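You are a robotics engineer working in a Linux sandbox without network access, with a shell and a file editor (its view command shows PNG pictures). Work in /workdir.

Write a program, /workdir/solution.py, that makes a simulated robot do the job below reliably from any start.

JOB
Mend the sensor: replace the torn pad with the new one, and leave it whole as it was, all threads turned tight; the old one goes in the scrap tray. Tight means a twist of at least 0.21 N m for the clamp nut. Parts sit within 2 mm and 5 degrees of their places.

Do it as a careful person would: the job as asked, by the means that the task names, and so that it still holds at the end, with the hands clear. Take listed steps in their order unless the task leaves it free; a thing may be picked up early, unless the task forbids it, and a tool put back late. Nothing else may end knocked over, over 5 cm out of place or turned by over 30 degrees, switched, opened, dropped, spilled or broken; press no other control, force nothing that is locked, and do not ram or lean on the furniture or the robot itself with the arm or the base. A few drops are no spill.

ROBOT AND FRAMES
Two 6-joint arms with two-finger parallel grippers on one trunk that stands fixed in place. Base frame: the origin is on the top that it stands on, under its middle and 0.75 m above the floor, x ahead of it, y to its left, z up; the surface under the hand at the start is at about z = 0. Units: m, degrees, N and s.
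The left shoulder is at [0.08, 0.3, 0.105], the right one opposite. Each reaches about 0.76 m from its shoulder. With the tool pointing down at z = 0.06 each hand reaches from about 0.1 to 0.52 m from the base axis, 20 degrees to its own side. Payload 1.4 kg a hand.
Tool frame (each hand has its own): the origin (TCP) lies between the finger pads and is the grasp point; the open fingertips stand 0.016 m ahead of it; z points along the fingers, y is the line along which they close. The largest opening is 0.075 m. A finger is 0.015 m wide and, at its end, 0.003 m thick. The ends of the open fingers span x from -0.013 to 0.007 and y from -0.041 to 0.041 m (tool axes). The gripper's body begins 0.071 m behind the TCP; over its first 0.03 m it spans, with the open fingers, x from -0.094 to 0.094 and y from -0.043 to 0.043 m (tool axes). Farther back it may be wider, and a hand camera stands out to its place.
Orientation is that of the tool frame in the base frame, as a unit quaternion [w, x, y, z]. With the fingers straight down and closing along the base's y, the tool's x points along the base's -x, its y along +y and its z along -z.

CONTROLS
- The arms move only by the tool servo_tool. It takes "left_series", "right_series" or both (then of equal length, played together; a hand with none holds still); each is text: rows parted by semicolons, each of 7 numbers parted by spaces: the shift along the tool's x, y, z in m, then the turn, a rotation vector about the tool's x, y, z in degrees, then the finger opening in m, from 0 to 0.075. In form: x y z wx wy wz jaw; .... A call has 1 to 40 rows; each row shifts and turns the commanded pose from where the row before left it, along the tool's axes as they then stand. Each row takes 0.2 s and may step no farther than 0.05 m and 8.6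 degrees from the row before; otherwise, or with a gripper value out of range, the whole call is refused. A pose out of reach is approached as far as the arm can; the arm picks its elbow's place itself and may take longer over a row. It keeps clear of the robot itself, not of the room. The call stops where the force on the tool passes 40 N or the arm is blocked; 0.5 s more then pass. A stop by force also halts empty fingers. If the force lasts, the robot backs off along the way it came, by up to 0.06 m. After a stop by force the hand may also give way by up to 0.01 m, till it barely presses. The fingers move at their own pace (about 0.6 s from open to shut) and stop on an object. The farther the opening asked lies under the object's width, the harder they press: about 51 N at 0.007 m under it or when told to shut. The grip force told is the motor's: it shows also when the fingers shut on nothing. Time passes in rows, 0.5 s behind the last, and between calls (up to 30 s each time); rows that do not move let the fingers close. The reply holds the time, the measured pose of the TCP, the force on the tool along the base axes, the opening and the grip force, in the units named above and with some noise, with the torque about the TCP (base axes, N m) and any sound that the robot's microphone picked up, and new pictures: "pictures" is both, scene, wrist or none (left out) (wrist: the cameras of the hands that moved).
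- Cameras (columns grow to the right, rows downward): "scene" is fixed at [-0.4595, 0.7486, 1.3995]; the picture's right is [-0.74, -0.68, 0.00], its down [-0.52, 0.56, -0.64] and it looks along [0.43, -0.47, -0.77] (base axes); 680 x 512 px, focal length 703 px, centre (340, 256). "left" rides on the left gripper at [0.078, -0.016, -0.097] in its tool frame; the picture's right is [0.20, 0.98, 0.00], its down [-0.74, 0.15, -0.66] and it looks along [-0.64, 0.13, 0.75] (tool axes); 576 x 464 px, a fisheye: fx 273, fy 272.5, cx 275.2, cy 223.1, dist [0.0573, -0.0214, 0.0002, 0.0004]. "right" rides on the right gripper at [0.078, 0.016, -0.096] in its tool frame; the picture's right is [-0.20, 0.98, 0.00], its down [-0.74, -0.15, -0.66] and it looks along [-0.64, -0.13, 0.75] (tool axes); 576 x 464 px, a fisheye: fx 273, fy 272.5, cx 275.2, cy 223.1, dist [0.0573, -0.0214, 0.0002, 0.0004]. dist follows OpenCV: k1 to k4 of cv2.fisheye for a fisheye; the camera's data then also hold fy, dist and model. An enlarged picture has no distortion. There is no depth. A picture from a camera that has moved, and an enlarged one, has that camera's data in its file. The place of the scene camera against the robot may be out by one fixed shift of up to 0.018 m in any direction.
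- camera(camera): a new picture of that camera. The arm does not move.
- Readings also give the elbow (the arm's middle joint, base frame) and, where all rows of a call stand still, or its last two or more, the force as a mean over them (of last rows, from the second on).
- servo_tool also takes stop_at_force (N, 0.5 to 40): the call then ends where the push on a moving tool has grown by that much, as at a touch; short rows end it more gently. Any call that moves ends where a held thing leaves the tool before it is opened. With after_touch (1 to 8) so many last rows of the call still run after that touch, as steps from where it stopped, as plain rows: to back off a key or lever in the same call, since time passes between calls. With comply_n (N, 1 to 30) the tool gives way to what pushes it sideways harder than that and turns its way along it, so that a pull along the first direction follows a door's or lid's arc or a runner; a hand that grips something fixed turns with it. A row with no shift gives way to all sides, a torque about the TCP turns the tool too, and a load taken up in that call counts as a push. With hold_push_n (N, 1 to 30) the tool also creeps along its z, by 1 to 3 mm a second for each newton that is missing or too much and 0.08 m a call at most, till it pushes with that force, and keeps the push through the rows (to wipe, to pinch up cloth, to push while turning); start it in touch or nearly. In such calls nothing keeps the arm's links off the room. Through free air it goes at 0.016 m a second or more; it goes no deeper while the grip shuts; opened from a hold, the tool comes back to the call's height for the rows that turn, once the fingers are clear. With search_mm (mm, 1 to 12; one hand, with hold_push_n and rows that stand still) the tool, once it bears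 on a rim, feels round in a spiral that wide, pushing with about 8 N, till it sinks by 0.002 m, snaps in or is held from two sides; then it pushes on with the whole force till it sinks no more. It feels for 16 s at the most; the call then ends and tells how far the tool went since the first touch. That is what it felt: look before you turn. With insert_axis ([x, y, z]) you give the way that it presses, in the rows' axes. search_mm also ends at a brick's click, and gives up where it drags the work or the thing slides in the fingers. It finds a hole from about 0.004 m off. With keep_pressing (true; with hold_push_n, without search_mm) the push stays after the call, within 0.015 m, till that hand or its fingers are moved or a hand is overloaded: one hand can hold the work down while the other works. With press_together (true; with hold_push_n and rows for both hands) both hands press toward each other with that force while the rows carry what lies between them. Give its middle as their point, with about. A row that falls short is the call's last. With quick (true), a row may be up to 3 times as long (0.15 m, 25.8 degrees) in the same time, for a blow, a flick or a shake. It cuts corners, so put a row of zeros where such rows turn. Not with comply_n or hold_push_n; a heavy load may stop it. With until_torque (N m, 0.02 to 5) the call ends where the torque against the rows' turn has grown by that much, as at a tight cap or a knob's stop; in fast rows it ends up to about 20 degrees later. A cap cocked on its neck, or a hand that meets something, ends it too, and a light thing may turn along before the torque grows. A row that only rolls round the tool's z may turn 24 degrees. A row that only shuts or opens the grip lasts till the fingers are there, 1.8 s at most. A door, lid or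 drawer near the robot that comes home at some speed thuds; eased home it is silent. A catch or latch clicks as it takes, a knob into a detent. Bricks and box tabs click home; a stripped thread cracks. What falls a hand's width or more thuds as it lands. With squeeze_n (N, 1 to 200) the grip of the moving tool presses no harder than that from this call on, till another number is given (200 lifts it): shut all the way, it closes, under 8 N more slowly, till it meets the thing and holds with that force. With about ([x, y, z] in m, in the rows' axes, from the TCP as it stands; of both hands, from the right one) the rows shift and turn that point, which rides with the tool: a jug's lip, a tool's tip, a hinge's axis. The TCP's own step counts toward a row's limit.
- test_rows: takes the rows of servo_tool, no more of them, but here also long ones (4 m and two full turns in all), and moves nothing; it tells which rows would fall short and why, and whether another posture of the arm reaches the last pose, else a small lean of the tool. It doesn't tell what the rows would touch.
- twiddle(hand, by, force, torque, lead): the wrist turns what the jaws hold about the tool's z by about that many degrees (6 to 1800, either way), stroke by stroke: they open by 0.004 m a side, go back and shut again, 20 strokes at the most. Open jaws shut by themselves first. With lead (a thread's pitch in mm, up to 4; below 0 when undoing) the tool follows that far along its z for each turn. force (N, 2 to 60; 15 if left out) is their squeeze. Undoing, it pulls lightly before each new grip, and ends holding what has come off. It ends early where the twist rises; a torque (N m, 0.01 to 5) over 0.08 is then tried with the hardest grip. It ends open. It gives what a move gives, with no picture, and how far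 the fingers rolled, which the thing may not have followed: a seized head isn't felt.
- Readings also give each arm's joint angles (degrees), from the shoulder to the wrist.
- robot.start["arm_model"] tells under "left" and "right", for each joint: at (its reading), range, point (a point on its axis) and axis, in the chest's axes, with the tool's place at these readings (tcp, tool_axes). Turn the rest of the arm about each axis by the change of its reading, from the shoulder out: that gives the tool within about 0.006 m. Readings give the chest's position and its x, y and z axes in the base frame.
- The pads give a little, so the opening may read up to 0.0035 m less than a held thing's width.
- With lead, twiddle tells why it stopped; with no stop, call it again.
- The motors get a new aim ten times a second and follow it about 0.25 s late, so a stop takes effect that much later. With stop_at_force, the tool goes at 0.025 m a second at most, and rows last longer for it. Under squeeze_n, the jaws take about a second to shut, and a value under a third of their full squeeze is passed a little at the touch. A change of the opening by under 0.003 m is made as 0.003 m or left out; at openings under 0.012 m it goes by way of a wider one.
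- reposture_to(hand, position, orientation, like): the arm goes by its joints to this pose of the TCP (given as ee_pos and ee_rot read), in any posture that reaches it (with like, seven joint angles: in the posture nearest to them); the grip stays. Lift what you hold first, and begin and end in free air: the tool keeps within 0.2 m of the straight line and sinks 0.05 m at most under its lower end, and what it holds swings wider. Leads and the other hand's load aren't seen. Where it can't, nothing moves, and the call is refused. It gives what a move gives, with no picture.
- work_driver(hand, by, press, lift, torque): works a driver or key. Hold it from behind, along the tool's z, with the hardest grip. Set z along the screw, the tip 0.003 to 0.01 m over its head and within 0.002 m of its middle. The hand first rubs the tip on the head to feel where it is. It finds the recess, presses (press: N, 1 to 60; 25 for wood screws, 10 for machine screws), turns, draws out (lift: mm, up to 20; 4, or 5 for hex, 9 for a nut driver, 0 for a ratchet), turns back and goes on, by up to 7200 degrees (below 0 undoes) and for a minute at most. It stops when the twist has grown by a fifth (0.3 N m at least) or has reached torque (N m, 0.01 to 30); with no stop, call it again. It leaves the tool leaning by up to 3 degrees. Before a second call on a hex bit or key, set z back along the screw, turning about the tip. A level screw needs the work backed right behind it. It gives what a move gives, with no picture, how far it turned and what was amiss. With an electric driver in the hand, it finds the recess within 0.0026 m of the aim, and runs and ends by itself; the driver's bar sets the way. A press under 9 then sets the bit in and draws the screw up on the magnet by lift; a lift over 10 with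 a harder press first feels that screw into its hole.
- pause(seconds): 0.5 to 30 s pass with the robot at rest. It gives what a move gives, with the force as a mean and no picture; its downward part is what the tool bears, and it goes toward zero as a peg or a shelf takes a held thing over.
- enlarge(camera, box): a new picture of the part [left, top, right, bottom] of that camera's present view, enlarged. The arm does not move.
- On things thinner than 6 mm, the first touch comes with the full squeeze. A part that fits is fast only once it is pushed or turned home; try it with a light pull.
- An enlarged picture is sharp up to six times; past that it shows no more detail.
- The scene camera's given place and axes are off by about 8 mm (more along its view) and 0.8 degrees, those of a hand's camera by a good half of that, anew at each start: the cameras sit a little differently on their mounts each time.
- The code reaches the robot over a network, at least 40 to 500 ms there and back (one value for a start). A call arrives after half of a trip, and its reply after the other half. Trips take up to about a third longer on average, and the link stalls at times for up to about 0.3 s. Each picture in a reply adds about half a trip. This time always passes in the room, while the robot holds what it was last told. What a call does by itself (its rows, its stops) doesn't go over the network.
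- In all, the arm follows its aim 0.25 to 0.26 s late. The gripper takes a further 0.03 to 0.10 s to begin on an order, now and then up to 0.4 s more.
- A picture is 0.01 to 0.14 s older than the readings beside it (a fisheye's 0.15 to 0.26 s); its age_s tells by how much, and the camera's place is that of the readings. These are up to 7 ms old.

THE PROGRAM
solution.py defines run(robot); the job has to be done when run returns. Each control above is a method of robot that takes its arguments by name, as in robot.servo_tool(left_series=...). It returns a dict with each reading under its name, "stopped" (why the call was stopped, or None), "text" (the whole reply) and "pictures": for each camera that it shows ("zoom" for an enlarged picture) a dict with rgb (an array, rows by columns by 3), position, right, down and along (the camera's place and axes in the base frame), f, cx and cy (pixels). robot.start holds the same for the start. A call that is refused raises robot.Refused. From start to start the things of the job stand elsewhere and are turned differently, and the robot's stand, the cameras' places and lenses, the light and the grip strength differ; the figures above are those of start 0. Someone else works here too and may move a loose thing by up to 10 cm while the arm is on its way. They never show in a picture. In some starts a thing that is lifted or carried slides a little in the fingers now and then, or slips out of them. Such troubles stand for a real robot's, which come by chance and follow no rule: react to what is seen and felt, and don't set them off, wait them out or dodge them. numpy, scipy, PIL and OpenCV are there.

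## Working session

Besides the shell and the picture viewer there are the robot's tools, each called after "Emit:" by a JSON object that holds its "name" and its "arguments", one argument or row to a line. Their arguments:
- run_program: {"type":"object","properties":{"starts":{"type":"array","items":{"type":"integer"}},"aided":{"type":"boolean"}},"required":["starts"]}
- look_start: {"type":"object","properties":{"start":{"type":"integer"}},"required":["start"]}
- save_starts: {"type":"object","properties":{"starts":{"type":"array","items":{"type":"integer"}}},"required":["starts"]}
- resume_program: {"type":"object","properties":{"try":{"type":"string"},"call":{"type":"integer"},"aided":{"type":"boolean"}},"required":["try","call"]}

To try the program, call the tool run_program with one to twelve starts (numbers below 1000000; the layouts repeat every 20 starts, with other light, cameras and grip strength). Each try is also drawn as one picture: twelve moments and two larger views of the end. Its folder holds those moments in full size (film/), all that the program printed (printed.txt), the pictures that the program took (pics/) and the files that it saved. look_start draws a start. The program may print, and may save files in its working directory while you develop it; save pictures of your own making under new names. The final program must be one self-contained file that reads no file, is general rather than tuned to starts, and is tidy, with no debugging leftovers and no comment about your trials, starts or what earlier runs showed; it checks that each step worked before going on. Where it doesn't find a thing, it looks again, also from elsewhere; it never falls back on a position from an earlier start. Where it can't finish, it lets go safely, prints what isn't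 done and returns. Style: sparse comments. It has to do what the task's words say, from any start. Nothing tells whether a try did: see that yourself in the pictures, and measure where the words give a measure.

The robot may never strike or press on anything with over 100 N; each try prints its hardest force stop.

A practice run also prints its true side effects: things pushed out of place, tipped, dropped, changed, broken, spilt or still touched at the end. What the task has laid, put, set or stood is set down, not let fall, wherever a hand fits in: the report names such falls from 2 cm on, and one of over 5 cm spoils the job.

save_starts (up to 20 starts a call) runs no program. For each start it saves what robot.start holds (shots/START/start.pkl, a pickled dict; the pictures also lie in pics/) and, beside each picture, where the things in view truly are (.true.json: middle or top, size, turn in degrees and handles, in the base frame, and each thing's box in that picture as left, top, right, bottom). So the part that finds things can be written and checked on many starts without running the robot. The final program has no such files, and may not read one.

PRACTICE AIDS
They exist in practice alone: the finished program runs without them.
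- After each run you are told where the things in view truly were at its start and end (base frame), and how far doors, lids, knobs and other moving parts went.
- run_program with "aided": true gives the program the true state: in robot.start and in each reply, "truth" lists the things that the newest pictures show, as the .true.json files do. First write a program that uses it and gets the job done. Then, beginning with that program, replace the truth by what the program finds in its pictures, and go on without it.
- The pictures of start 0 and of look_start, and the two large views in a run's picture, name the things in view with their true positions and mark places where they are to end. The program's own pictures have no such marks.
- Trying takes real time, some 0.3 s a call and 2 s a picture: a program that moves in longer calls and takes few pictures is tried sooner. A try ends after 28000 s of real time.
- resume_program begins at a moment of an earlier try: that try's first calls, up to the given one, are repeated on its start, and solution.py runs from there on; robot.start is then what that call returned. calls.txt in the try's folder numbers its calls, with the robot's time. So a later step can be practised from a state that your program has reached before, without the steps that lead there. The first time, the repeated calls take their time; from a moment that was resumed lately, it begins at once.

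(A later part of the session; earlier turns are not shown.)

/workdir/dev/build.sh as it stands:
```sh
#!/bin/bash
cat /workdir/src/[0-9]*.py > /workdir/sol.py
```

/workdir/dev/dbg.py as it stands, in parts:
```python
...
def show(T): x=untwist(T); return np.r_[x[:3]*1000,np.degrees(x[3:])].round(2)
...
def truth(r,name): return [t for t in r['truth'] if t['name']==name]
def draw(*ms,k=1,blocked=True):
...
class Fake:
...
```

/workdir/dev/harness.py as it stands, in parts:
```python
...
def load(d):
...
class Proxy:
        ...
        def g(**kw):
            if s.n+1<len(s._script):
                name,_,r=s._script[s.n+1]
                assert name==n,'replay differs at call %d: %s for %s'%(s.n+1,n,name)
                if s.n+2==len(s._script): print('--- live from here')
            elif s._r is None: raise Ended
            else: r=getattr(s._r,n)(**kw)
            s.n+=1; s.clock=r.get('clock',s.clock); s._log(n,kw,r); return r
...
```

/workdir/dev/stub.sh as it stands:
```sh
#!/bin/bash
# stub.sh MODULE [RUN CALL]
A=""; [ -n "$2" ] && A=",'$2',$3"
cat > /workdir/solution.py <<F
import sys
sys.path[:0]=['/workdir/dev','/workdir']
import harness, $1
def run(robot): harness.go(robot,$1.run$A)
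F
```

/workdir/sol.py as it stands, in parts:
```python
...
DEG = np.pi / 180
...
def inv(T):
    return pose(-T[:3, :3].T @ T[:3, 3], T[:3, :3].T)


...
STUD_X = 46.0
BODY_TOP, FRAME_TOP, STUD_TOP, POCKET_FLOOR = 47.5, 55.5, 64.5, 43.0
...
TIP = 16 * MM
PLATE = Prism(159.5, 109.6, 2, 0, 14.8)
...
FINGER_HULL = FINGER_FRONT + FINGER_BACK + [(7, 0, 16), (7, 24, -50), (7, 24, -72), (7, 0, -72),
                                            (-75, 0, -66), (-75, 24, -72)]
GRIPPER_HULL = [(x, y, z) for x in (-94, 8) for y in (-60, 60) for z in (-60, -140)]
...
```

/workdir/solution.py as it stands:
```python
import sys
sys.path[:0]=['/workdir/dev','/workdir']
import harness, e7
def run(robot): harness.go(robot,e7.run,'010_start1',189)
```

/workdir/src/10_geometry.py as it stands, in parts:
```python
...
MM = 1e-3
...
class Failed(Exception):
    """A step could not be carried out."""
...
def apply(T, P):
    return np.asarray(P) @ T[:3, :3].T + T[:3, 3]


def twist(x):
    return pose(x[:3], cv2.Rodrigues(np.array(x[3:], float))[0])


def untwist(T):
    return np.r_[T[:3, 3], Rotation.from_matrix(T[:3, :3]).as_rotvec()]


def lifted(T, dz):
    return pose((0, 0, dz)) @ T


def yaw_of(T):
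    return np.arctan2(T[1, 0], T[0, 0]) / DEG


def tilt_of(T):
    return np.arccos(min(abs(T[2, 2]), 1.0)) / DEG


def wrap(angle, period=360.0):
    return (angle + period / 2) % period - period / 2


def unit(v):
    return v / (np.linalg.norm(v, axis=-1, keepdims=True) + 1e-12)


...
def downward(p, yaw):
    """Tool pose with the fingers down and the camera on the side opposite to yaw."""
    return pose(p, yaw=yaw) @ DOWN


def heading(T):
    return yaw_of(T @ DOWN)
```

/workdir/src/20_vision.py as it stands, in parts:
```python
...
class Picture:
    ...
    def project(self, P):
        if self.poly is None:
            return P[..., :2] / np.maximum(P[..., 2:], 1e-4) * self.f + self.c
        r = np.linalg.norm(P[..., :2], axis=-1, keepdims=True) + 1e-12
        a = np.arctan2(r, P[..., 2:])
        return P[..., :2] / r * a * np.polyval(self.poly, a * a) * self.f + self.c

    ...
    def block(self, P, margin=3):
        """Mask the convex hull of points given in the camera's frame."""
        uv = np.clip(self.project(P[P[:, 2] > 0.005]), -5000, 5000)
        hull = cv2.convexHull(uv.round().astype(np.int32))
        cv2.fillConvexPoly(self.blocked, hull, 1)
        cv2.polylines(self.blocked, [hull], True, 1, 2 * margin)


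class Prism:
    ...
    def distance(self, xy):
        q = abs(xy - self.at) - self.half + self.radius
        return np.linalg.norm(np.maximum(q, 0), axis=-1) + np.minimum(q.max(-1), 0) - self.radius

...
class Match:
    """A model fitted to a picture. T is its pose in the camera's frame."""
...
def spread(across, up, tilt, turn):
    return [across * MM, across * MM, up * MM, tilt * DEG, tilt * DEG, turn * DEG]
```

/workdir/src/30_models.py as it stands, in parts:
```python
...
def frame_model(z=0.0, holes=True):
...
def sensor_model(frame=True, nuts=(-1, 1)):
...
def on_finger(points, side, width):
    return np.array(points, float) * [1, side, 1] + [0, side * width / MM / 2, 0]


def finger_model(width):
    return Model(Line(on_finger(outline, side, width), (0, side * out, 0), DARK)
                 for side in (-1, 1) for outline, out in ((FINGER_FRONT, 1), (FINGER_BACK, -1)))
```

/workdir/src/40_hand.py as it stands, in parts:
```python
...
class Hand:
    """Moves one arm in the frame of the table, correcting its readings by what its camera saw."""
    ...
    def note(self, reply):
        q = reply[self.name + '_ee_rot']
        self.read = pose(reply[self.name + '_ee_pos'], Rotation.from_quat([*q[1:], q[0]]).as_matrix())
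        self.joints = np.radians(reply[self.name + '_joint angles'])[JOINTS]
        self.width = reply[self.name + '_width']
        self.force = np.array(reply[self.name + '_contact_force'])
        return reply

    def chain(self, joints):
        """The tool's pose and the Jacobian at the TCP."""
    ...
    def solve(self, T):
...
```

```bash
cd /workdir; cat > dev/lag.py <<'E'
import sys; sys.path[:0]=['/workdir/dev','/workdir']
from dbg import *; import harness
import matplotlib; matplotlib.use('Agg'); import matplotlib.pyplot as plt
E
python3 -c "import matplotlib" 2>&1; cat > dev/lag.py <<'E'
import sys; sys.path[:0]=['/workdir/dev','/workdir']
from dbg import *; import harness
L=harness.load(sys.argv[1]); h=sys.argv[2]; H=Hand(Fake(L[0][2]),h); C=H.read.copy()
print(set(l for _,_,r in L for l in r.get('text','').split('\n') if 'sound' in l or 'hear' in l or 'crack' in l or 'click' in l))
for i,(n,kw,r) in enumerate(L):
    if n!='servo_tool' or h+'_series' not in kw: continue
    C0=C.copy(); Cs=[C]
    for row in kw[h+'_series'].split(';'):
        x=np.array(row.split(),float); C=C@twist(np.r_[x[:3],x[3:6]*DEG]); Cs.append(C)
    q0=H.joints; H.note(r); J=H.chain(H.joints)[1]
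    d=lambda A,B: np.linalg.solve(J,np.r_[A[:3,3]-B[:3,3],untwist(A@inv(B))[3:]])/DEG
    if r['stopped']: C=H.read.copy(); print(i,'stopped'); continue
    moving=[c for c,c1 in zip(Cs,Cs[1:]) if abs(c-c1).max()>1e-5]
    last=d(C,moving[-1]) if moving else np.zeros(6)
    if H.width>.03 and int(sys.argv[3])<=i<=int(sys.argv[4]): print(i,len(Cs)-1,'last',last.round(1),'lag',d(C,H.read).round(2),'F',H.force)
E
python3 dev/lag.py runs/011_start1 left 0 40 | cut -c1-170;  python3 dev/lag.py runs/011_start1 left 140 228 | cut -c1-170
```

```text
Traceback (most recent call last):
  File "<string>", line 1, in <module>
    import matplotlib
ModuleNotFoundError: No module named 'matplotlib'
set()
1 5 last [ 3.8 -4.5  4.9 -0.3  0.1  3.7] lag [-0.1  -0.24  0.22 -0.45  0.57  0.25] F [ 3.7 -0.8  1.8]
3 8 last [ 4.1  4.6 -6.5  1.8 -0.  -2.7] lag [-0.06  0.47 -0.35  0.4   0.5  -0.72] F [-3.1  4.8 -2.4]
5 12 last [-1.1 -1.6  2.5 -0.6 -0.3  6.5] lag [ 0.11 -0.09 -0.02 -0.32 -0.03  0.92] F [ 2.6 -3.2  1.1]
7 12 last [ 1.   0.2 -0.2  0.2  0.  -6.6] lag [ 0.04  0.26 -0.38  0.41 -0.22 -0.67] F [-0.5  1.6 -0.7]
9 13 last [ 0.3 -1.1  1.2 -0.   0.1 -6.9] lag [-0.02  0.04 -0.2  -0.16 -0.06 -0.48] F [ 1.1 -2.  -0.6]
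11 2 last [ 0.   0.7  3.4 -4.6  0.1 -0.2] lag [ 0.02  0.91  0.53 -2.13 -0.27 -0.42] F [-2.7 -1.  18.9]
13 2 last [-0.2  0.9  0.7 -2.1 -0.2  0.1] lag [-0.17  1.4   0.48 -3.71 -0.33 -0.4 ] F [-6.6 -0.8 27.7]
14 2 last [-0.2  0.5 -0.  -1.6 -0.1  0. ] lag [-0.03  0.62 -0.1  -2.03 -0.36 -0.18] F [-3.7  2.6  7.8]
15 2 last [ 0.1 -0.7 -0.4  1.3 -0.   0.2] lag [ 0.02  0.16 -0.3  -0.71 -0.41 -0.14] F [ 1.4 -1.9 -0.8]
16 2 last [ 0.1 -0.5 -0.3  1.3 -0.1  0.1] lag [-0.13  0.01 -0.27  0.26 -0.52 -0.15] F [ 0.  -0.5 -2.4]
17 2 last [-0.1 -0.2 -0.   1.  -0.1  0. ] lag [ 0.04  0.16 -0.25  0.23 -0.21 -0.  ] F [-0.7  1.2 -3.1]
18 2 last [0.1 0.1 0.  0.1 0.3 0.1] lag [-0.03  0.21 -0.09  0.13  0.06  0.08] F [ 1.6 -2.3  1.4]
19 2 last [-0.   0.1  0.2 -0.1  0.3  0.1] lag [-0.18  0.34 -0.22  0.16  0.19  0.17] F [ 1.3 -1.2  1.4]
20 2 last [-0.1  0.1 -0.1  0.   0.1  0.1] lag [-0.18  0.33 -0.18  0.04  0.42  0.3 ] F [ 1.1 -0.5  1.8]
25 1 last [0. 0. 0. 0. 0. 0.] lag [ 0.25 -0.19 -0.03  0.02 -0.19  0.7 ] F [ 1.1 -1.9  0.8]
26 8 last [  0.9  -3.5   4.   -0.7   0.1 -20.4] lag [ 0.1  -0.41  0.46 -0.47 -0.48 -4.04] F [ 2.6 -2.5  2.1]
31 1 last [0. 0. 0. 0. 0. 0.] lag [ 0.01 -0.08  0.22 -0.65 -0.61  0.77] F [-0.7 -0.1  0.2]
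32 8 last [  1.1  -3.4   3.9  -0.7   0.2 -20.1] lag [-0.08 -0.25  0.07 -0.44 -0.27 -4.29] F [ 1.6 -2.8  0.8]
37 1 last [0. 0. 0. 0. 0. 0.] lag [ 0.   -0.21 -0.09  0.12 -0.53  0.21] F [ 4.  -2.9  1.4]
38 8 last [  1.   -3.6   4.1  -0.8   0.2 -20.3] lag [-0.19 -0.36  0.22 -0.48 -0.59 -4.37] F [ 1.7 -2.7  0.5]
189 stopped
set()
142 1 last [0. 0. 0. 0. 0. 0.] lag [-0.22 -0.64 -0.23  1.   -0.44 -0.97] F [ 0.4 -0.3  0.1]
143 15 last [-0.6 -1.7  2.  -0.2 -0.1 10.7] lag [-0.24 -0.54 -0.79  0.64 -0.21  1.61] F [ 3.5 -2.1  0.4]
146 1 last [0. 0. 0. 0. 0. 0.] lag [-0.47 -0.8  -0.4   1.35 -0.65 -1.58] F [ 3.3 -3.2 -0.2]
147 15 last [-0.6 -1.7  1.9 -0.2 -0.1 10.7] lag [-0.45 -0.47 -0.73  0.67 -0.22  1.4 ] F [ 2.5 -3.5  0.3]
150 1 last [0. 0. 0. 0. 0. 0.] lag [-0.16 -0.89 -0.3   1.01 -0.16 -1.  ] F [ 0.8 -1.2 -1.2]
151 15 last [-0.6 -1.7  2.  -0.2 -0.1 10.7] lag [-0.52 -0.79 -0.51  0.61 -0.2   1.58] F [ 3.3 -2.9  1.3]
154 1 last [0. 0. 0. 0. 0. 0.] lag [-0.39 -0.88 -0.45  1.19 -0.37 -1.28] F [ 0.7  0.8 -2.1]
155 15 last [-0.6 -1.7  2.  -0.2 -0.1 10.7] lag [-0.42 -0.59 -0.63  0.69 -0.23  1.43] F [ 2.7 -3.4  0.7]
158 1 last [0. 0. 0. 0. 0. 0.] lag [-0.31 -0.94 -0.08  1.11 -0.32 -1.16] F [ 1.2 -1.1 -0.6]
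159 15 last [-0.5 -1.7  2.  -0.2 -0.1 10.8] lag [-0.5  -0.78 -0.34  0.64 -0.27 -0.07] F [ 2.8 -3.1  1.4]
162 1 last [0. 0. 0. 0. 0. 0.] lag [-0.33 -0.98 -0.11  0.96 -0.36 -1.44] F [-1.2  3.4 -2.1]
163 15 last [-0.6 -1.7  2.  -0.2 -0.1 10.7] lag [-0.61 -0.93 -0.36  0.66 -0.28  1.23] F [ 2.4 -2.3  0.8]
166 1 last [0. 0. 0. 0. 0. 0.] lag [-0.62 -1.22  0.04  1.   -0.71 -1.64] F [ 0.8 -0.3 -2.1]
167 15 last [-0.6 -1.7  2.  -0.2 -0.1 10.8] lag [-0.87 -0.63 -0.3   0.46 -0.29  1.11] F [ 2.8 -1.8  0.9]
170 1 last [0. 0. 0. 0. 0. 0.] lag [-0.52 -1.07 -0.15  1.09 -0.36 -1.37] F [-0.2  1.4 -1.3]
171 15 last [-0.6 -1.7  2.  -0.2 -0.1 10.7] lag [-0.6  -0.86 -0.45  0.72 -0.12  1.39] F [ 2.2 -2.8  0.9]
174 1 last [0. 0. 0. 0. 0. 0.] lag [-0.51 -1.44  0.22  0.72 -0.31 -1.52] F [ 2.4 -3.   1.3]
175 15 last [-0.6 -1.7  2.  -0.2 -0.1 10.7] lag [-0.73 -0.96 -0.32  0.65 -0.27  1.11] F [ 3.  -3.3  1.1]
178 1 last [0. 0. 0. 0. 0. 0.] lag [-0.62 -1.3   0.1   0.86 -0.51 -1.52] F [ 2.1 -2.4  0.4]
179 15 last [-0.6 -1.7  2.  -0.2 -0.1 10.7] lag [-0.85 -0.98 -0.37  0.63 -0.34  1.13] F [ 3.5 -1.6  1. ]
182 1 last [0. 0. 0. 0. 0. 0.] lag [-0.54 -1.16 -0.04  0.95 -0.38 -1.55] F [ 3.4 -3.1  0.2]
183 15 last [-0.6 -1.7  2.  -0.2 -0.2 10.7] lag [-0.9  -1.1  -0.17  0.35 -0.05  1.21] F [ 2.9 -2.3  1.3]
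186 1 last [0. 0. 0. 0. 0. 0.] lag [-0.73 -1.28  0.09  0.87 -0.61 -1.74] F [ 0.8 -1.   0.2]
187 15 last [-0.6 -1.8  2.  -0.3 -0.2 10.7] lag [-1.06 -0.89 -0.26  0.26  0.11  1.27] F [ 2.7 -1.6 -0.1]
189 stopped
190 1 last [0. 0. 0. 0. 0. 0.] lag [ 0.18  0.07 -0.04  0.15  0.08 -1.56] F [ 1.2 -0.7  0. ]
191 17 last [-0.8 -0.7  0.5  0.2  0.   6.8] lag [ 0.45  0.47 -0.81  0.89 -0.03 -0.65] F [ 2.8 -4.   0.9]
193 11 last [ 0.8 -0.8  0.9 -0.2 -0.  -6.9] lag [ 0.36  0.05 -0.03  0.04  0.01 -3.35] F [ 3.  -2.3  1.3]
194 11 last [-0.9 -0.7  0.9 -0.2 -0.   6.9] lag [ 0.24  0.02  0.02 -0.07  0.12  0.01] F [ 3.4 -3.4  0.2]
195 11 last [ 0.8 -0.8  0.9 -0.1  0.  -6.9] lag [ 0.53  0.09 -0.06 -0.07  0.13 -3.18] F [ 2.8 -3.3  1.4]
196 11 last [-0.9 -0.7  0.9 -0.2 -0.   6.8] lag [ 0.48  0.58 -0.69  0.09  0.12  0.13] F [ 2.8 -2.   1.6]
197 11 last [ 0.8 -0.8  1.  -0.2  0.  -6.9] lag [ 0.28 -0.17  0.07 -0.07  0.03 -2.7 ] F [ 3.3 -3.5  1.3]
198 11 last [-0.9 -0.7  0.9 -0.2 -0.   6.8] lag [ 0.52  0.17 -0.38  0.02  0.08  0.28] F [ 3.8 -2.9  0.7]
199 8 last [ 1.1 -1.1  1.3 -0.2 -0.  -9.5] lag [ 0.48  0.04 -0.06 -0.02  0.12 -2.9 ] F [ 4.  -3.7  1.5]
200 8 last [-1.2 -1.   1.2 -0.2 -0.   9.4] lag [ 0.27  0.22 -0.23  0.08  0.05  0.49] F [ 3.7 -3.5  1.2]
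201 8 last [ 1.2 -1.1  1.3 -0.2  0.  -9.5] lag [ 0.65 -0.32  0.2  -0.03  0.13 -2.82] F [ 2.4 -2.8  0.7]
202 8 last [-1.2 -1.   1.2 -0.2 -0.   9.4] lag [ 0.39 -0.03 -0.05  0.06  0.1   0.74] F [ 2.6 -3.2  1.5]
203 8 last [ 1.1 -1.   1.3 -0.2 -0.  -9.5] lag [ 0.42 -0.03  0.09  0.01  0.02 -3.95] F [ 3.5 -2.8  0.1]
204 8 last [-1.2 -0.9  1.1 -0.2  0.   9.4] lag [ 0.25  0.23 -0.24  0.23  0.1   0.73] F [ 2.5 -3.1  1.4]
205 4 last [  2.4  -2.    2.4  -0.4  -0.  -18.9] lag [ 0.35 -0.19  0.15  0.11  0.17 -5.64] F [ 2.2 -2.4  1.5]
206 4 last [-2.5 -1.7  2.  -0.5  0.1 18.7] lag [ 0.27  0.25 -0.36  0.27  0.31  2.25] F [ 2.8 -2.5  1.3]
207 4 last [  2.4  -1.8   2.2  -0.3  -0.  -18.9] lag [ 0.32  0.1  -0.05  0.14  0.29 -5.56] F [ 2.  -3.6  0.1]
208 4 last [-2.5 -1.7  2.1 -0.5  0.  18.7] lag [ 0.42  0.27 -0.34  0.26  0.35  2.4 ] F [ 2.7 -1.5  0.2]
209 4 last [  2.3  -1.9   2.3  -0.3  -0.  -18.9] lag [ 0.32  0.    0.11  0.02  0.42 -3.77] F [ 1.4 -1.6  0.9]
210 4 last [-2.5 -1.9  2.2 -0.6  0.1 18.7] lag [ 0.15  0.49 -0.53  0.06  0.43  2.19] F [ 4.1 -2.9  1. ]
211 11 last [ 0.9 -0.7  0.9 -0.1  0.  -6.9] lag [ 0.54 -0.3   0.2  -0.06  0.5  -2.59] F [ 3.6 -4.1  1.8]
212 11 last [-0.9 -0.7  0.9 -0.2  0.   6.8] lag [ 0.29  0.42 -0.4   0.08  0.41  0.14] F [ 3.6 -3.3  1.1]
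213 11 last [ 0.8 -0.8  0.9 -0.1  0.  -6.9] lag [ 0.49 -0.37  0.33 -0.17  0.46 -3.2 ] F [ 3.4 -3.6  1.9]
214 11 last [-0.9 -0.7  0.9 -0.2  0.   6.8] lag [ 0.37 -0.06  0.08  0.08  0.41  0.22] F [ 4.  -3.2  0.4]
215 11 last [ 0.8 -0.8  0.9 -0.1  0.  -6.9] lag [ 0.56  0.05 -0.15  0.01  0.56 -3.13] F [ 2.6 -3.9  1.6]
216 11 last [-0.9 -0.7  0.9 -0.2  0.   6.8] lag [ 0.49 -0.05 -0.03  0.17  0.41  0.34] F [ 3.3 -3.3  0.8]
217 8 last [ 1.1 -1.   1.3 -0.1  0.  -9.5] lag [ 0.48 -0.1   0.09 -0.06  0.57 -3.86] F [ 3.3 -3.2  0.7]
218 8 last [-1.2 -1.   1.2 -0.3  0.   9.4] lag [ 0.42  0.14 -0.24  0.19  0.4   0.85] F [ 1.3 -2.   0.5]
219 8 last [ 1.1 -1.   1.3 -0.1  0.  -9.5] lag [ 0.62 -0.2   0.3  -0.17  0.56 -3.72] F [ 2.8 -3.3  0.3]
220 8 last [-1.2 -1.   1.2 -0.3  0.   9.4] lag [ 0.31 -0.03 -0.    0.13  0.41  0.38] F [ 4.6 -2.6  1.4]
221 8 last [ 1.1 -1.   1.3 -0.1  0.  -9.5] lag [ 0.52 -0.34  0.36 -0.11  0.45 -3.66] F [ 3.5 -4.5  1.4]
222 8 last [-1.3 -1.   1.2 -0.3 -0.   9.4] lag [ 0.44 -0.02 -0.25  0.17  0.53  0.75] F [ 2.4 -3.6  1.2]
223 2 last [-0.1  0.4  4.1 -4.4  0.1  3.3] lag [ 0.27  0.13  0.19 -0.32  0.48 -1.39] F [ 0.2 -1.   3.2]
225 2 last [-0.1  0.3  0.5 -0.6  0.1 -2.1] lag [ 0.51  0.36 -0.21 -0.    0.6  -2.04] F [ 0.2 -0.5  2.1]
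226 2 last [ 0.2  0.2 -0.3  0.2  0.1 -0.8] lag [ 0.36  0.39 -0.39  0.13  0.69 -2.15] F [-3.3  3.7 -1. ]
227 2 last [-0.1  0.  -0.2  0.1  0.1 -0.2] lag [ 0.43  0.46 -0.52  0.28  0.71 -2.05] F [-3.5  2.6 -1. ]
```

```bash
cd /workdir
cat > src/40_hand.py <<'E'
# ---------------------------------------------------------------- one arm

JOINTS = [0, 1, 3, 4, 5, 6]
OPEN = 0.075
SLACK = np.repeat([1.5 * MM, 1.2 * DEG], 3)


class Hand:
    """Moves one arm in the frame of the table, correcting its readings by what its camera saw."""

    def __init__(self, robot, name):
        self.robot, self.name = robot, name
        start, model = robot.start, robot.start['arm_model'][name]
        chest = pose(start['chest position'], np.array(start['chest axes']).T)
        self.zero = np.radians(model['at'])[JOINTS]
        self.limits = np.radians(model['range'])[JOINTS]
        self.points = apply(chest, model['point'])[JOINTS]
        self.axes = unit(np.array(model['axis'])[JOINTS] @ chest[:3, :3].T)
        self.tool = chest @ pose(model['tcp'], Rotation.from_matrix(np.array(model['tool_axes']).T).as_matrix())
        self.base = self.points[0, :2]
        self.errors, self.sightings = np.zeros(10), []
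        self.note(start)
        self.command, self.jaw = self.read, OPEN
        self.lens = Picture(start['pictures'][name])
        self.given_mount = self.mount = inv(self.read) @ self.lens.given

    def note(self, reply):
        q = reply[self.name + '_ee_rot']
        self.read = pose(reply[self.name + '_ee_pos'], Rotation.from_quat([*q[1:], q[0]]).as_matrix())
        self.width = reply[self.name + '_width']
        self.force = np.array(reply[self.name + '_contact_force'])
        self.torque = np.array(reply[self.name + '_torque'])
        return reply

    def chain(self, joints):
        """The tool's pose and the Jacobian at the TCP."""
        T, axes, points = np.eye(4), [], []
        for axis, point, turn in zip(self.axes, self.points, joints - self.zero):
            axes.append(T[:3, :3] @ axis)
            points.append(apply(T, point))
            R = cv2.Rodrigues(axis * turn)[0]
            T = T @ pose(point - R @ point, R)
        T = T @ self.tool
        return T, np.c_[np.cross(axes, T[:3, 3] - np.array(points)), axes].T

    def azimuth(self, T):
        return np.arctan2(*(T[:2, 3] - self.base)[::-1]) / DEG

    def solve(self, T):
        joints = self.zero.copy()
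        joints[0] = self.azimuth(T) * DEG * np.sign(self.axes[0, 2])
        joints[5] = wrap(heading(T) - self.azimuth(T)) * DEG * np.sign(self.axes[5, 2])
        for _ in range(30):
            now, J = self.chain(joints)
            miss = difference(T, now)
            if abs(miss).max() < 1e-6:
                return joints
            step = np.linalg.solve(J.T @ J + 1e-6 * np.eye(6), J.T @ miss)
            joints = joints + step / max(1.0, abs(step).max() / 0.4)
        return None

    def corrected(self, joints, errors):
        return pose(errors[6:9], yaw=errors[9] / DEG) @ self.chain(joints + errors[:6])[0]

    @property
    def pose(self):
        return self.corrected(self.solve(self.read), self.errors)

    @property
    def aim(self):
        return self.corrected(self.solve(self.command), self.errors)

    def joints_for(self, T):
        joints = self.solve(inv(pose(self.errors[6:9], yaw=self.errors[9] / DEG)) @ T)
        return None if joints is None else joints - self.errors[:6]

    def margin(self, T):
        """Degrees left to the nearest joint limit."""
        joints = self.joints_for(T)
        if joints is None:
            return -90.0
        return min((joints - self.limits[:, 0]).min(), (self.limits[:, 1] - joints).min()) / DEG

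    def leaned(self, T, angle):
        """T with the fingers swung away from the arm's base."""
        axis = apply(pose(yaw=self.azimuth(T)), [0, -1, 0])
        return displaced(T, np.r_[0, 0, 0, axis * angle * DEG])

    def command_for(self, T):
        """The command that brings the tool to T, leaning outward where the wrist cannot bend enough."""
        for _ in range(25):
            joints = self.joints_for(T)
            excess = 10.0 if joints is None else (joints[3] - self.limits[3, 1]) / DEG + 2
            if excess <= 0:
                break
            T = self.leaned(T, excess * 0.4 + 0.05)
        if self.margin(T) < 1.2:
            raise Failed('a place is out of the %s arm\'s reach' % self.name)
        return self.chain(joints)[0]

    def learn(self, match, place):
        """Refit the arm's errors to a sighting of a thing at a known place; the newest counts most."""
        seen = place @ inv(match.T) @ inv(self.mount)
        self.sightings = self.sightings[-11:] + [(match.picture.joints, seen)]
        sigma = [np.repeat([1.2 * MM, 0.5 * DEG], 3)] * (len(self.sightings) - 1) + [np.repeat([0.1 * MM, 0.15 * DEG], 3)]
        prior = np.r_[[2.5 * DEG] * 6, 10 * MM, 10 * MM, 2 * MM, 1.5 * DEG]

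        def misfit(errors):
            return np.concatenate([untwist(inv(seen) @ self.corrected(joints, errors)) / s
                                   for (joints, seen), s in zip(self.sightings, sigma)] + [errors / prior])
        self.errors = least_squares(misfit, self.errors, x_scale=prior, max_nfev=6).x
        match.picture.pose = self.corrected(match.picture.joints, self.errors) @ self.mount

    def send(self, commands, **options):
        """Play commanded poses as rows."""
        rows, last = [], self.command
        for T in commands:
            x, first = untwist(inv(last) @ T), last
            n = int(max(np.linalg.norm(x[:3]) / 0.045, np.linalg.norm(x[3:]) / DEG / (24 if options.get('quick') else 8.4))) + 1
            for k in range(1, n + 1):
                row = untwist(inv(last) @ first @ twist(x * k / n))
                rows.append(' '.join('%.6f' % v for v in (*row[:3], *row[3:] / DEG, self.jaw)))
                last = first @ twist(x * k / n)
        for first in range(0, len(rows), 40):
            reply = self.note(self.robot.servo_tool(**{self.name + '_series': ';'.join(rows[first:first + 40])}, **options))
            if reply['stopped']:
                last = self.read
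                break
        self.command = last
        return reply

    def line(self, start, goal, step):
        """Poses along a straight line; the wrist turns the way that its joint allows."""
        roll = wrap(heading(goal) - self.azimuth(goal)) - wrap(heading(start) - self.azimuth(start))
        roll += wrap(self.azimuth(goal) - self.azimuth(start))
        lean = untwist(inv(pose(yaw=roll) @ start) @ goal)[3:]
        shift = goal[:3, 3] - start[:3, 3]
        n = int(max(np.linalg.norm(shift) / step, np.hypot(roll, np.linalg.norm(lean) / DEG) / 7.5)) + 1
        return [pose(start[:3, 3] + shift * k, yaw=roll * k) @ pose(R=start[:3, :3]) @ twist(np.r_[0, 0, 0, lean * k])
                for k in np.arange(1, n + 1) / n]

    def follow(self, path, **options):
        return self.send([self.command_for(T) for T in path], **options)

    def move(self, *goals, step=0.035, **options):
        """Move through free air. What the arm then lacks, beyond its slack, is booked to the command."""
        path = [self.aim]
        for T in goals:
            path += self.line(path[-1], T, step) + [T]
        reply = self.follow(path[1:], **options)
        lag = untwist(inv(self.command) @ self.read)
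        self.command = self.command @ twist(lag - np.clip(lag, -SLACK, SLACK))
        return reply

    def nudge(self, x, step=0.003, **options):
        """Shift and turn the command by x, given in the table's axes."""
        goal = displaced(self.aim, x)
        return self.follow(self.line(self.aim, goal, step) + [goal], **options)

    def settle(self, T, within=0.5 * MM, tries=6):
        """Close in on T against the joints' friction."""
        for _ in range(tries):
            x = difference(T, self.pose)
            if np.linalg.norm(x[:3]) < within and np.linalg.norm(x[3:]) < 0.5 * DEG + within * 8:
                break
            self.nudge(x * 0.9)

    def grip(self, jaw, rows=1, **options):
        self.jaw = jaw
        return self.send([self.command] * rows, **options)

    def look(self, points=None):
        """A picture from the hand's camera, enlarged to the given points of the table's frame."""
        if points is None:
            data = self.robot.camera(camera=self.name)['pictures'][self.name]
        else:
            uv = self.lens.project(apply(inv(self.pose @ self.mount), points))
            low, high = np.clip(uv.min(0), 0, self.lens.size), np.clip(uv.max(0), 0, self.lens.size)
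            half = np.clip((high - low).max() / 2 + 10, 50, 180)
            middle = np.clip((low + high) / 2, half, self.lens.size - half)
            box = [int(v) for v in (*(middle - half), *(middle + half))]
            data = self.robot.enlarge(camera=self.name, box=box)['pictures']['zoom']
        return self.prepare(data)

    def prepare(self, data):
        picture = Picture(data)
        picture.joints = self.solve(picture.given @ inv(self.given_mount))
        picture.pose = self.corrected(picture.joints, self.errors) @ self.mount
        for hull in (on_finger(FINGER_HULL, -1, self.width), on_finger(FINGER_HULL, 1, self.width), GRIPPER_HULL):
            picture.block(apply(inv(self.mount), np.array(hull) * MM))
        return picture

    def find_fingers(self, picture):
        picture.blocked[:] = 0
        model, guess = finger_model(self.width), inv(self.given_mount)
        starts = [guess @ pose(np.array([x, y, z]) * MM) for x, z in ((0, 0), (4, 4), (-4, -4), (4, -4), (-4, 4)) for y in (-4, 0, 4)]
        rough = max((Match(picture, model, T, spread(5, 5, 0.05, 0.05), (14, 7, 3)) for T in starts), key=lambda m: m.quality)
        return Match(picture, model, rough.T, spread(3, 3, 0.3, 0.3), (4, 2, 2))


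E
python3 - <<'E'
p='/workdir/src/10_geometry.py'; s=open(p).read()
s=s.replace('''def lifted(T, dz):''','''def difference(A, B):
    """Shift and turn from B to A, in the outer frame's axes."""
    return np.r_[A[:3, 3] - B[:3, 3], untwist(A @ inv(B))[3:]]


def displaced(T, x):
    return pose(T[:3, 3] + x[:3], twist(x)[:3, :3] @ T[:3, :3])


def lifted(T, dz):''')
open(p,'w').write(s)
E
dev/build.sh
cat > dev/lay.py <<'E'
import sys,json,glob,pickle; sys.path[:0]=['/workdir/dev','/workdir']
from dbg import *
def things(k):
    T={}
    for f in glob.glob('/workdir/shots/%d/pics/*.true.json'%k):
        seen={}
        for t in json.load(open(f))['things']: seen.setdefault(t['name'],[]).append(t)
        for n,v in seen.items():
            if len(v)>len(T.get(n,[])): T[n]=v
    return T
def P(t): return pose([*t['centre'][:2],0],yaw=t['yaw'])
def start(k): return pickle.load(open('/workdir/shots/%d/start.pkl'%k,'rb'))
if __name__=='__main__':
    for k in range(20):
        T=things(k); g=lambda n:(T[n][0]['centre'][:2],T[n][0]['yaw']) if n in T else None
        S=P(T['touch sensor'][0]); pad=T.get('pad',[None])[0]
        print(k,'S',g('touch sensor'),'pad',pad and (pad['centre'],pad['yaw'],pad['tilt']),'d %.3f'%PLATE.distance(apply(inv(S),pad['centre'])[:2]) if pad else '','board',g('kitting board'),'tray',g('scrap tray'),'leaf',g('leaflet'))
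    print(start(0)['arm_model']['left']['range'])
E
python3 dev/lay.py
```

```text
0 S ([0.192, 0.065], -124.0) pad ([0.277, 0.241, 0.013], 3.0, 8) d 0.114 board ([0.279, 0.354], -121.0) tray ([0.271, -0.248], -104.0) leaf ([0.502, -0.047], -88.0)
1 S ([0.265, 0.044], -73.0) pad ([0.337, 0.244, 0.017], 40.0, 0) d 0.117 board ([0.373, 0.248], -90.0) tray ([0.369, -0.233], -106.0) leaf ([0.565, 0.089], -91.0)
2 S ([0.31, -0.006], -131.0) pad ([0.294, 0.416, 0.016], -173.0, 20) d 0.328 board ([0.328, 0.343], -88.0) tray ([0.317, -0.221], -73.0) leaf ([0.525, 0.1], -90.0)
3 S ([0.319, 0.085], -88.0) pad ([0.311, 0.324, 0.017], -92.0, 0) d 0.159 board ([0.356, 0.302], -78.0) tray ([0.326, -0.178], -121.0) leaf ([0.558, 0.095], -90.0)
4 S ([0.214, 0.164], -100.0) pad ([0.311, 0.461, 0.009], -9.0, 0) d 0.230 board ([0.385, 0.35], -107.0) tray ([0.322, -0.265], -83.0) leaf ([0.539, -0.023], -95.0)
5 S ([0.277, 0.047], -54.0) pad ([0.241, 0.278, 0.017], 43.0, 0) d 0.139 board ([0.267, 0.303], -104.0) tray ([0.296, -0.301], -106.0) leaf ([0.509, -0.011], -88.0)
6 S ([0.319, -0.09], -130.0) pad ([0.415, 0.252, 0.017], -113.0, 0) d 0.261 board ([0.384, 0.197], -79.0) tray ([0.319, -0.322], -66.0) leaf ([0.547, -0.122], -85.0)
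7 S ([0.311, 0.038], -128.0) pad ([0.301, 0.362, 0.014], 77.0, 10) d 0.229 board ([0.293, 0.27], -108.0) tray ([0.311, -0.312], -99.0) leaf ([0.525, -0.05], -90.0)
8 S ([0.304, -0.062], -71.0) pad ([0.4, 0.158, 0.016], -72.0, 15) d 0.146 board ([0.331, 0.225], -84.0) tray ([0.351, -0.289], -92.0) leaf ([0.546, -0.112], -95.0)
9 S ([0.215, -0.018], -131.0) pad ([0.273, 0.138, 0.009], 25.0, 0) d 0.076 board ([0.295, 0.286], -111.0) tray ([0.258, -0.347], -95.0) leaf ([0.504, -0.055], -93.0)
10 S ([0.279, 0.006], -32.0) pad ([0.278, 0.362, 0.017], -130.0, 0) d 0.271 board ([0.294, 0.311], -124.0) tray ([0.346, -0.21], -106.0) leaf ([0.519, 0.127], -91.0)
11 S ([0.357, 0.054], -82.0) pad ([0.405, 0.238, 0.009], 77.0, 0) d 0.098 board ([0.298, 0.381], -73.0) tray ([0.323, -0.255], -128.0) leaf ([0.563, 0.001], -93.0)
12 S ([0.164, -0.037], -60.0) pad ([0.272, 0.297, 0.017], 62.0, 15) d 0.259 board ([0.263, 0.225], -99.0) tray ([0.315, -0.282], -94.0) leaf ([0.509, -0.014], -92.0)
13 S ([0.378, -0.008], -102.0) pad ([0.299, 0.254, 0.017], -100.0, 0) d 0.178 board ([0.306, 0.2], -108.0) tray ([0.406, -0.413], -102.0) leaf ([0.575, -0.1], -90.0)
14 S ([0.319, -0.003], -28.0) pad ([0.407, 0.337, 0.017], -95.0, 0) d 0.287 board ([0.363, 0.348], -80.0) tray ([0.364, -0.256], -57.0) leaf ([0.561, 0.067], -90.0)
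15 S ([0.235, 0.011], -65.0) pad ([0.287, 0.405, 0.016], -14.0, 14) d 0.301 board ([0.254, 0.312], -68.0) tray ([0.325, -0.217], -103.0) leaf ([0.494, 0.122], -92.0)
16 S ([0.332, -0.086], -73.0) pad ([0.293, 0.226, 0.017], 126.0, 0) d 0.230 board ([0.333, 0.195], -108.0) tray ([0.374, -0.302], -71.0) leaf ([0.533, 0.011], -90.0)
17 S ([0.263, 0.025], -45.0) pad ([0.261, 0.273, 0.017], 37.0, 0) d 0.154 board ([0.266, 0.331], -106.0) tray ([0.356, -0.33], -72.0) leaf ([0.492, 0.023], -93.0)
18 S ([0.287, 0.086], -146.0) pad ([0.378, 0.377, 0.009], -23.0, 0) d 0.209 board ([0.377, 0.273], -90.0) tray ([0.319, -0.299], -98.0) leaf ([0.507, -0.102], -90.0)
19 S ([0.237, 0.004], -124.0) pad ([0.309, 0.238, 0.017], 47.0, 0) d 0.156 board ([0.292, 0.283], -93.0) tray ([0.448, -0.297], -89.0) leaf ([0.551, 0.014], -89.0)
[[-148.0, 173.0], [-88.0, 118.0], [0.0, 0.0], [2.0, 175.0], [-88.0, 88.0], [2.0, 178.0], [-118.0, 118.0]]
```

```bash
cd /workdir; cat > dev/ex.py <<'E'
from dbg import *
def box(S,half=(.08,.055),z=(0.015,.06)): return apply(S,[(x*half[0],y*half[1],h) for x in(-1,1) for y in(-1,1) for h in z])
N=[0]
def save(*ms):
    N[0]+=1; cv2.imwrite('d%03d.jpg'%N[0],draw(*ms)[...,::-1])
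def sight(H,S,model,first=False,pic=None):
    pic=pic or H.look(box(S)); T=inv(pic.pose)@S
    if first:
        ms=[Match(pic,frame_model(BODY_TOP,False),T@pose((dx*MM,dy*MM,0)),spread(20,20,2,2),(24,12,6)) for dx in(-15,0,15) for dy in(-15,0,15)]
        m=max((Match(pic,model,m.T,spread(20,20,5,5),(16,8,4,2)) for m in ms),key=lambda m:m.quality)
    else: m=Match(pic,model,T,spread(5,5,1,1))
    print('sight q %.2f'%m.quality,m.count,'innov',show(inv(lifted(S,.056))@lifted(m.pose,.056))); save(m)
    if m.quality>.5: H.learn(m,S)
    return m
def setup(robot,h):
    t=truth(robot.start,'touch sensor')[0]; S=pose([*t['centre'][:2],0],yaw=t['yaw'])
    H=Hand(robot,h); H.move(downward([.3,H.base[1]*.8,.13],0))
    m=H.find_fingers(H.look(apply(H.pose,np.array([[.01,-.05,.016],[.01,.05,.016],[-.02,0,-.02]])))); H.mount=inv(m.T); print('fingers',m.quality)
    return H,S
def st(H,p,r,tag):
    T=H.pose; print(tag,'t%.1f'%r['clock'],'xyz',((T[:3,3]-[p[0],p[1],0])*1000).round(1),'tilt %.1f'%tilt_of(T),'w %.1f'%(H.width*1000),'g',r[H.name+'_grip_force'],'F',H.force,'M',H.torque,r['stopped'] or '')
def tt(r,*names): return [(t['name'],t['centre'],t['yaw'],t['tilt']) for t in r.get('truth',[]) if t['name'] in names]
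def tpose(t): return pose([*t['centre'][:2],t['centre'][2]-t['size'][2]/2],yaw=t['yaw'])
def snap(H,pts,name):
    pic=H.look(pts); cv2.imwrite(name+'.png',pic.rgb[...,::-1].astype(np.uint8)); print('snap',name,H.robot.n); return pic
E
cat > dev/e8.py <<'E'
from ex import *
def arc(p,z,a0,a1,step=12):
    n=int(abs(a1-a0)/step)+1
    return [downward([*p[:2],z],a0+(a1-a0)*k) for k in np.arange(1,n+1)/n]
def unscrew(H,S,side,M):
    p=apply(S,[side*STUD_X*MM,0,0]); az=H.azimuth(pose(p)); z=.0625+TIP; H.jaw=.046
    ok=[a for a in range(-115,116,5) if H.margin(downward([*p[:2],.095],az+a))>5]; lo,hi=az+ok[0],az+ok[-1]; print(ok)
    for a in (hi,az,lo): H.move(downward([*p[:2],z+.025],a)); sight(H,S,M)
    G=downward([*p[:2],z],lo); H.move(G,step=.005); H.settle(G); total=0
    while total<3000:
        r=H.grip(.025); r=H.follow(arc(p,z,lo,hi),quick=True); total+=hi-lo; z+=(hi-lo)/360*MM; st(H,p,r,'turn %d'%total)
        if total>1900:
            z0=H.pose[2,3]; c=H.command; r=H.nudge([0,0,.006,0,0,0]); st(H,p,r,'  pull')
            if H.pose[2,3]-z0>.004: break
            H.send([c])
        H.grip(.046); r=H.follow(arc(p,z,hi,lo),quick=True); st(H,p,r,'  back')
    H.move(downward([*p[:2],.11],hi),step=.005); return z-.0615
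def park(H,T,jaw):
    H.move(pose([*T[:2,3],.11],T[:3,:3]),lifted(T,.02)); H.move(lifted(T,.004),step=.005)
    for k in range(10):
        z=H.pose[2,3]; r=H.nudge([0,0,-.0015,0,0,0]); st(H,T[:3,3],r,'park')
        if H.aim[2,3]-H.pose[2,3]<-.0025: break
    H.grip(jaw); r=H.move(lifted(H.pose,.02),step=.005); r=H.move(lifted(T,.09),pictures='wrist'); print(tt(r,'clamp nut','clamp frame','torn pad'))
def run(robot):
    H,S=setup(robot,'left'); pad=tpose(truth(robot.start,'pad')[0])
    H.move(downward([*S[:2,3],.13],H.azimuth(S))); sight(H,S,sensor_model(),True)
    for a,dz in((0,.1),(80,.06),(-80,.04)):
        H.move(downward(pad[:3,3]+[0,0,dz+.016],H.azimuth(pad)+a)); snap(H,box(pad,(.03,.03),(0,.02)),'pad%d'%a)
    H.move(lifted(H.pose,.05))
    h=unscrew(H,S,-1,sensor_model()); park(H,downward([.2,.2,h],0),.046); snap(H,box(pose([.2,.2,0]),(.03,.03),(0,.02)),'nut')
    h=unscrew(H,S,1,sensor_model(nuts=(1,))); park(H,downward([.2,.26,h],0),.046)
    H.jaw=.07; a=yaw_of(S); M=sensor_model(nuts=())
    G=downward([*S[:2,3],.0485+TIP],a); H.move(lifted(G,.035)); sight(H,S,M); snap(H,box(S,(.06,.03),(.05,.06)),'nonuts'); H.move(G,step=.004); H.settle(G); sight(H,S,M); print('before frame',robot.n)
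    r=H.grip(.05); st(H,S[:3,3],r,'frame'); r=H.move(lifted(G,.02),step=.003); st(H,S[:3,3],r,'up'); snap(H,box(S),'frameup')
    r=H.move(lifted(G,.045),step=.01); snap(H,box(S),'frameup2')
    park(H,downward([.26,.37,.001+TIP],0),.07); snap(H,box(pose([.26,.37,0]),(.07,.04),(0,.01)),'frame')
    for b in(80,0,-80):
        H.move(downward([*S[:2,3],.11],H.azimuth(S)+b)); snap(H,box(S),'bare%d'%b); snap(H,box(S,(.03,.025),(.04,.06)),'oldpad%d'%b)
    H.jaw=.046; G=downward([*S[:2,3],.0525+TIP],a); H.move(lifted(G,.02)); H.move(G,step=.004); H.settle(G); print('before pad',robot.n)
    r=H.grip(0.0,rows=2,squeeze_n=10); st(H,S[:3,3],r,'pad'); snap(H,box(S,(.03,.025),(.04,.06)),'padheld'); r=H.move(lifted(G,.02),step=.003); st(H,S[:3,3],r,'up'); snap(H,box(S),'padup')
    H.move(lifted(G,.045)); park(H,downward([.2,.12,.0095+TIP],0),.046)
    for b in(80,0,-80):
        H.move(downward([*S[:2,3],.11],H.azimuth(S)+b)); snap(H,box(S),'empty%d'%b); snap(H,box(S,(.05,.025),(.04,.06)),'pocket%d'%b)
    return H,S
E
dev/stub.sh e8
```

```text
(no output)
```

Emit:
{"name": "run_program", "arguments": {
  "starts": [1],
  "aided": true
}}

```text
start 1: the program ran to its end; ended at 401 s after 211 calls; force stops 0; side effects: none; picture: runs/012_start1/film.png
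truly, at the start (base frame, m): touch sensor middle [0.265, 0.044, 0.032], turned -73.0 degrees; pad middle [0.337, 0.244, 0.017], turned 40.0 degrees; clamp frame middle [0.265, 0.044, 0.052], turned -73.0 degrees; clamp nut middle [0.252, 0.087, 0.063], turned -73.0 degrees; clamp nut middle [0.279, 0.0, 0.063], turned -73.0 degrees; torn pad middle [0.265, 0.044, 0.052], turned -73.0 degrees; scrap top [0.369, -0.233, 0.004], turned -106.0 degrees; kitting board middle [0.373, 0.248, 0.004], turned -90.0 degrees; scrap tray middle [0.369, -0.233, 0.013], turned -106.0 degrees; small white box middle [0.531, 0.401, 0.034], turned -90.0 degrees; leaflet middle [0.565, 0.089, 0.133], turned -91.0 degrees; violet test lamp middle [0.486, -0.536, 0.042], turned 142.0 degrees; test lamp switch middle [0.467, -0.561, 0.03], turned to 7.0 degrees (shut -7.0, open 7.0); tracker power switch middle [0.495, -0.7, 0.051], turned to -7.0 degrees (shut -7.0, open 7.0); mailer box lid middle [0.79, -0.097, 0.075], turned to -0.0 degrees (shut 0.0, open 125.0)
truly, at the end (base frame, m): touch sensor middle [0.266, 0.044, 0.032], turned -73.0 degrees; pad middle [0.337, 0.244, 0.017], turned 40.0 degrees; clamp frame middle [0.264, 0.367, 0.004], turned 0.0 degrees; clamp nut middle [0.204, 0.199, 0.008], turned -17.0 degrees; clamp nut middle [0.202, 0.258, 0.008], turned -9.0 degrees; torn pad middle [0.198, 0.123, 0.019], turned 1.0 degrees; scrap top [0.369, -0.233, 0.004], turned -106.0 degrees; scrap tray middle [0.369, -0.233, 0.013], turned -106.0 degrees; kitting board middle [0.373, 0.248, 0.004], turned -90.0 degrees; violet test lamp middle [0.486, -0.536, 0.042], turned 142.0 degrees; test lamp switch middle [0.467, -0.561, 0.03], turned to 7.0 degrees (shut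 -7.0, open 7.0); leaflet middle [0.565, 0.089, 0.133], turned -91.0 degrees; tracker power switch middle [0.495, -0.7, 0.051], turned to -7.0 degrees (shut -7.0, open 7.0); mailer box lid middle [0.79, -0.097, 0.075], turned to -0.0 degrees (shut 0.0, open 125.0)
truly, parts that move: test lamp switch turns from -7 (shut) to 7 (open) degrees: 7 at the start, 7 to 7 on the way, 7 at the end; tracker power switch turns from -7 (shut) to 7 (open) degrees: -7 at the start, -7 to -7 on the way, -7 at the end; mailer box lid turns from 0 (shut) to 125 (open) degrees: -0 at the start, -0 to -0 on the way, -0 at the end; table scale tare button slides from 0 (shut) to 2 (open) mm: -0 at the start, -0 to -0 on the way, -0 at the end
```

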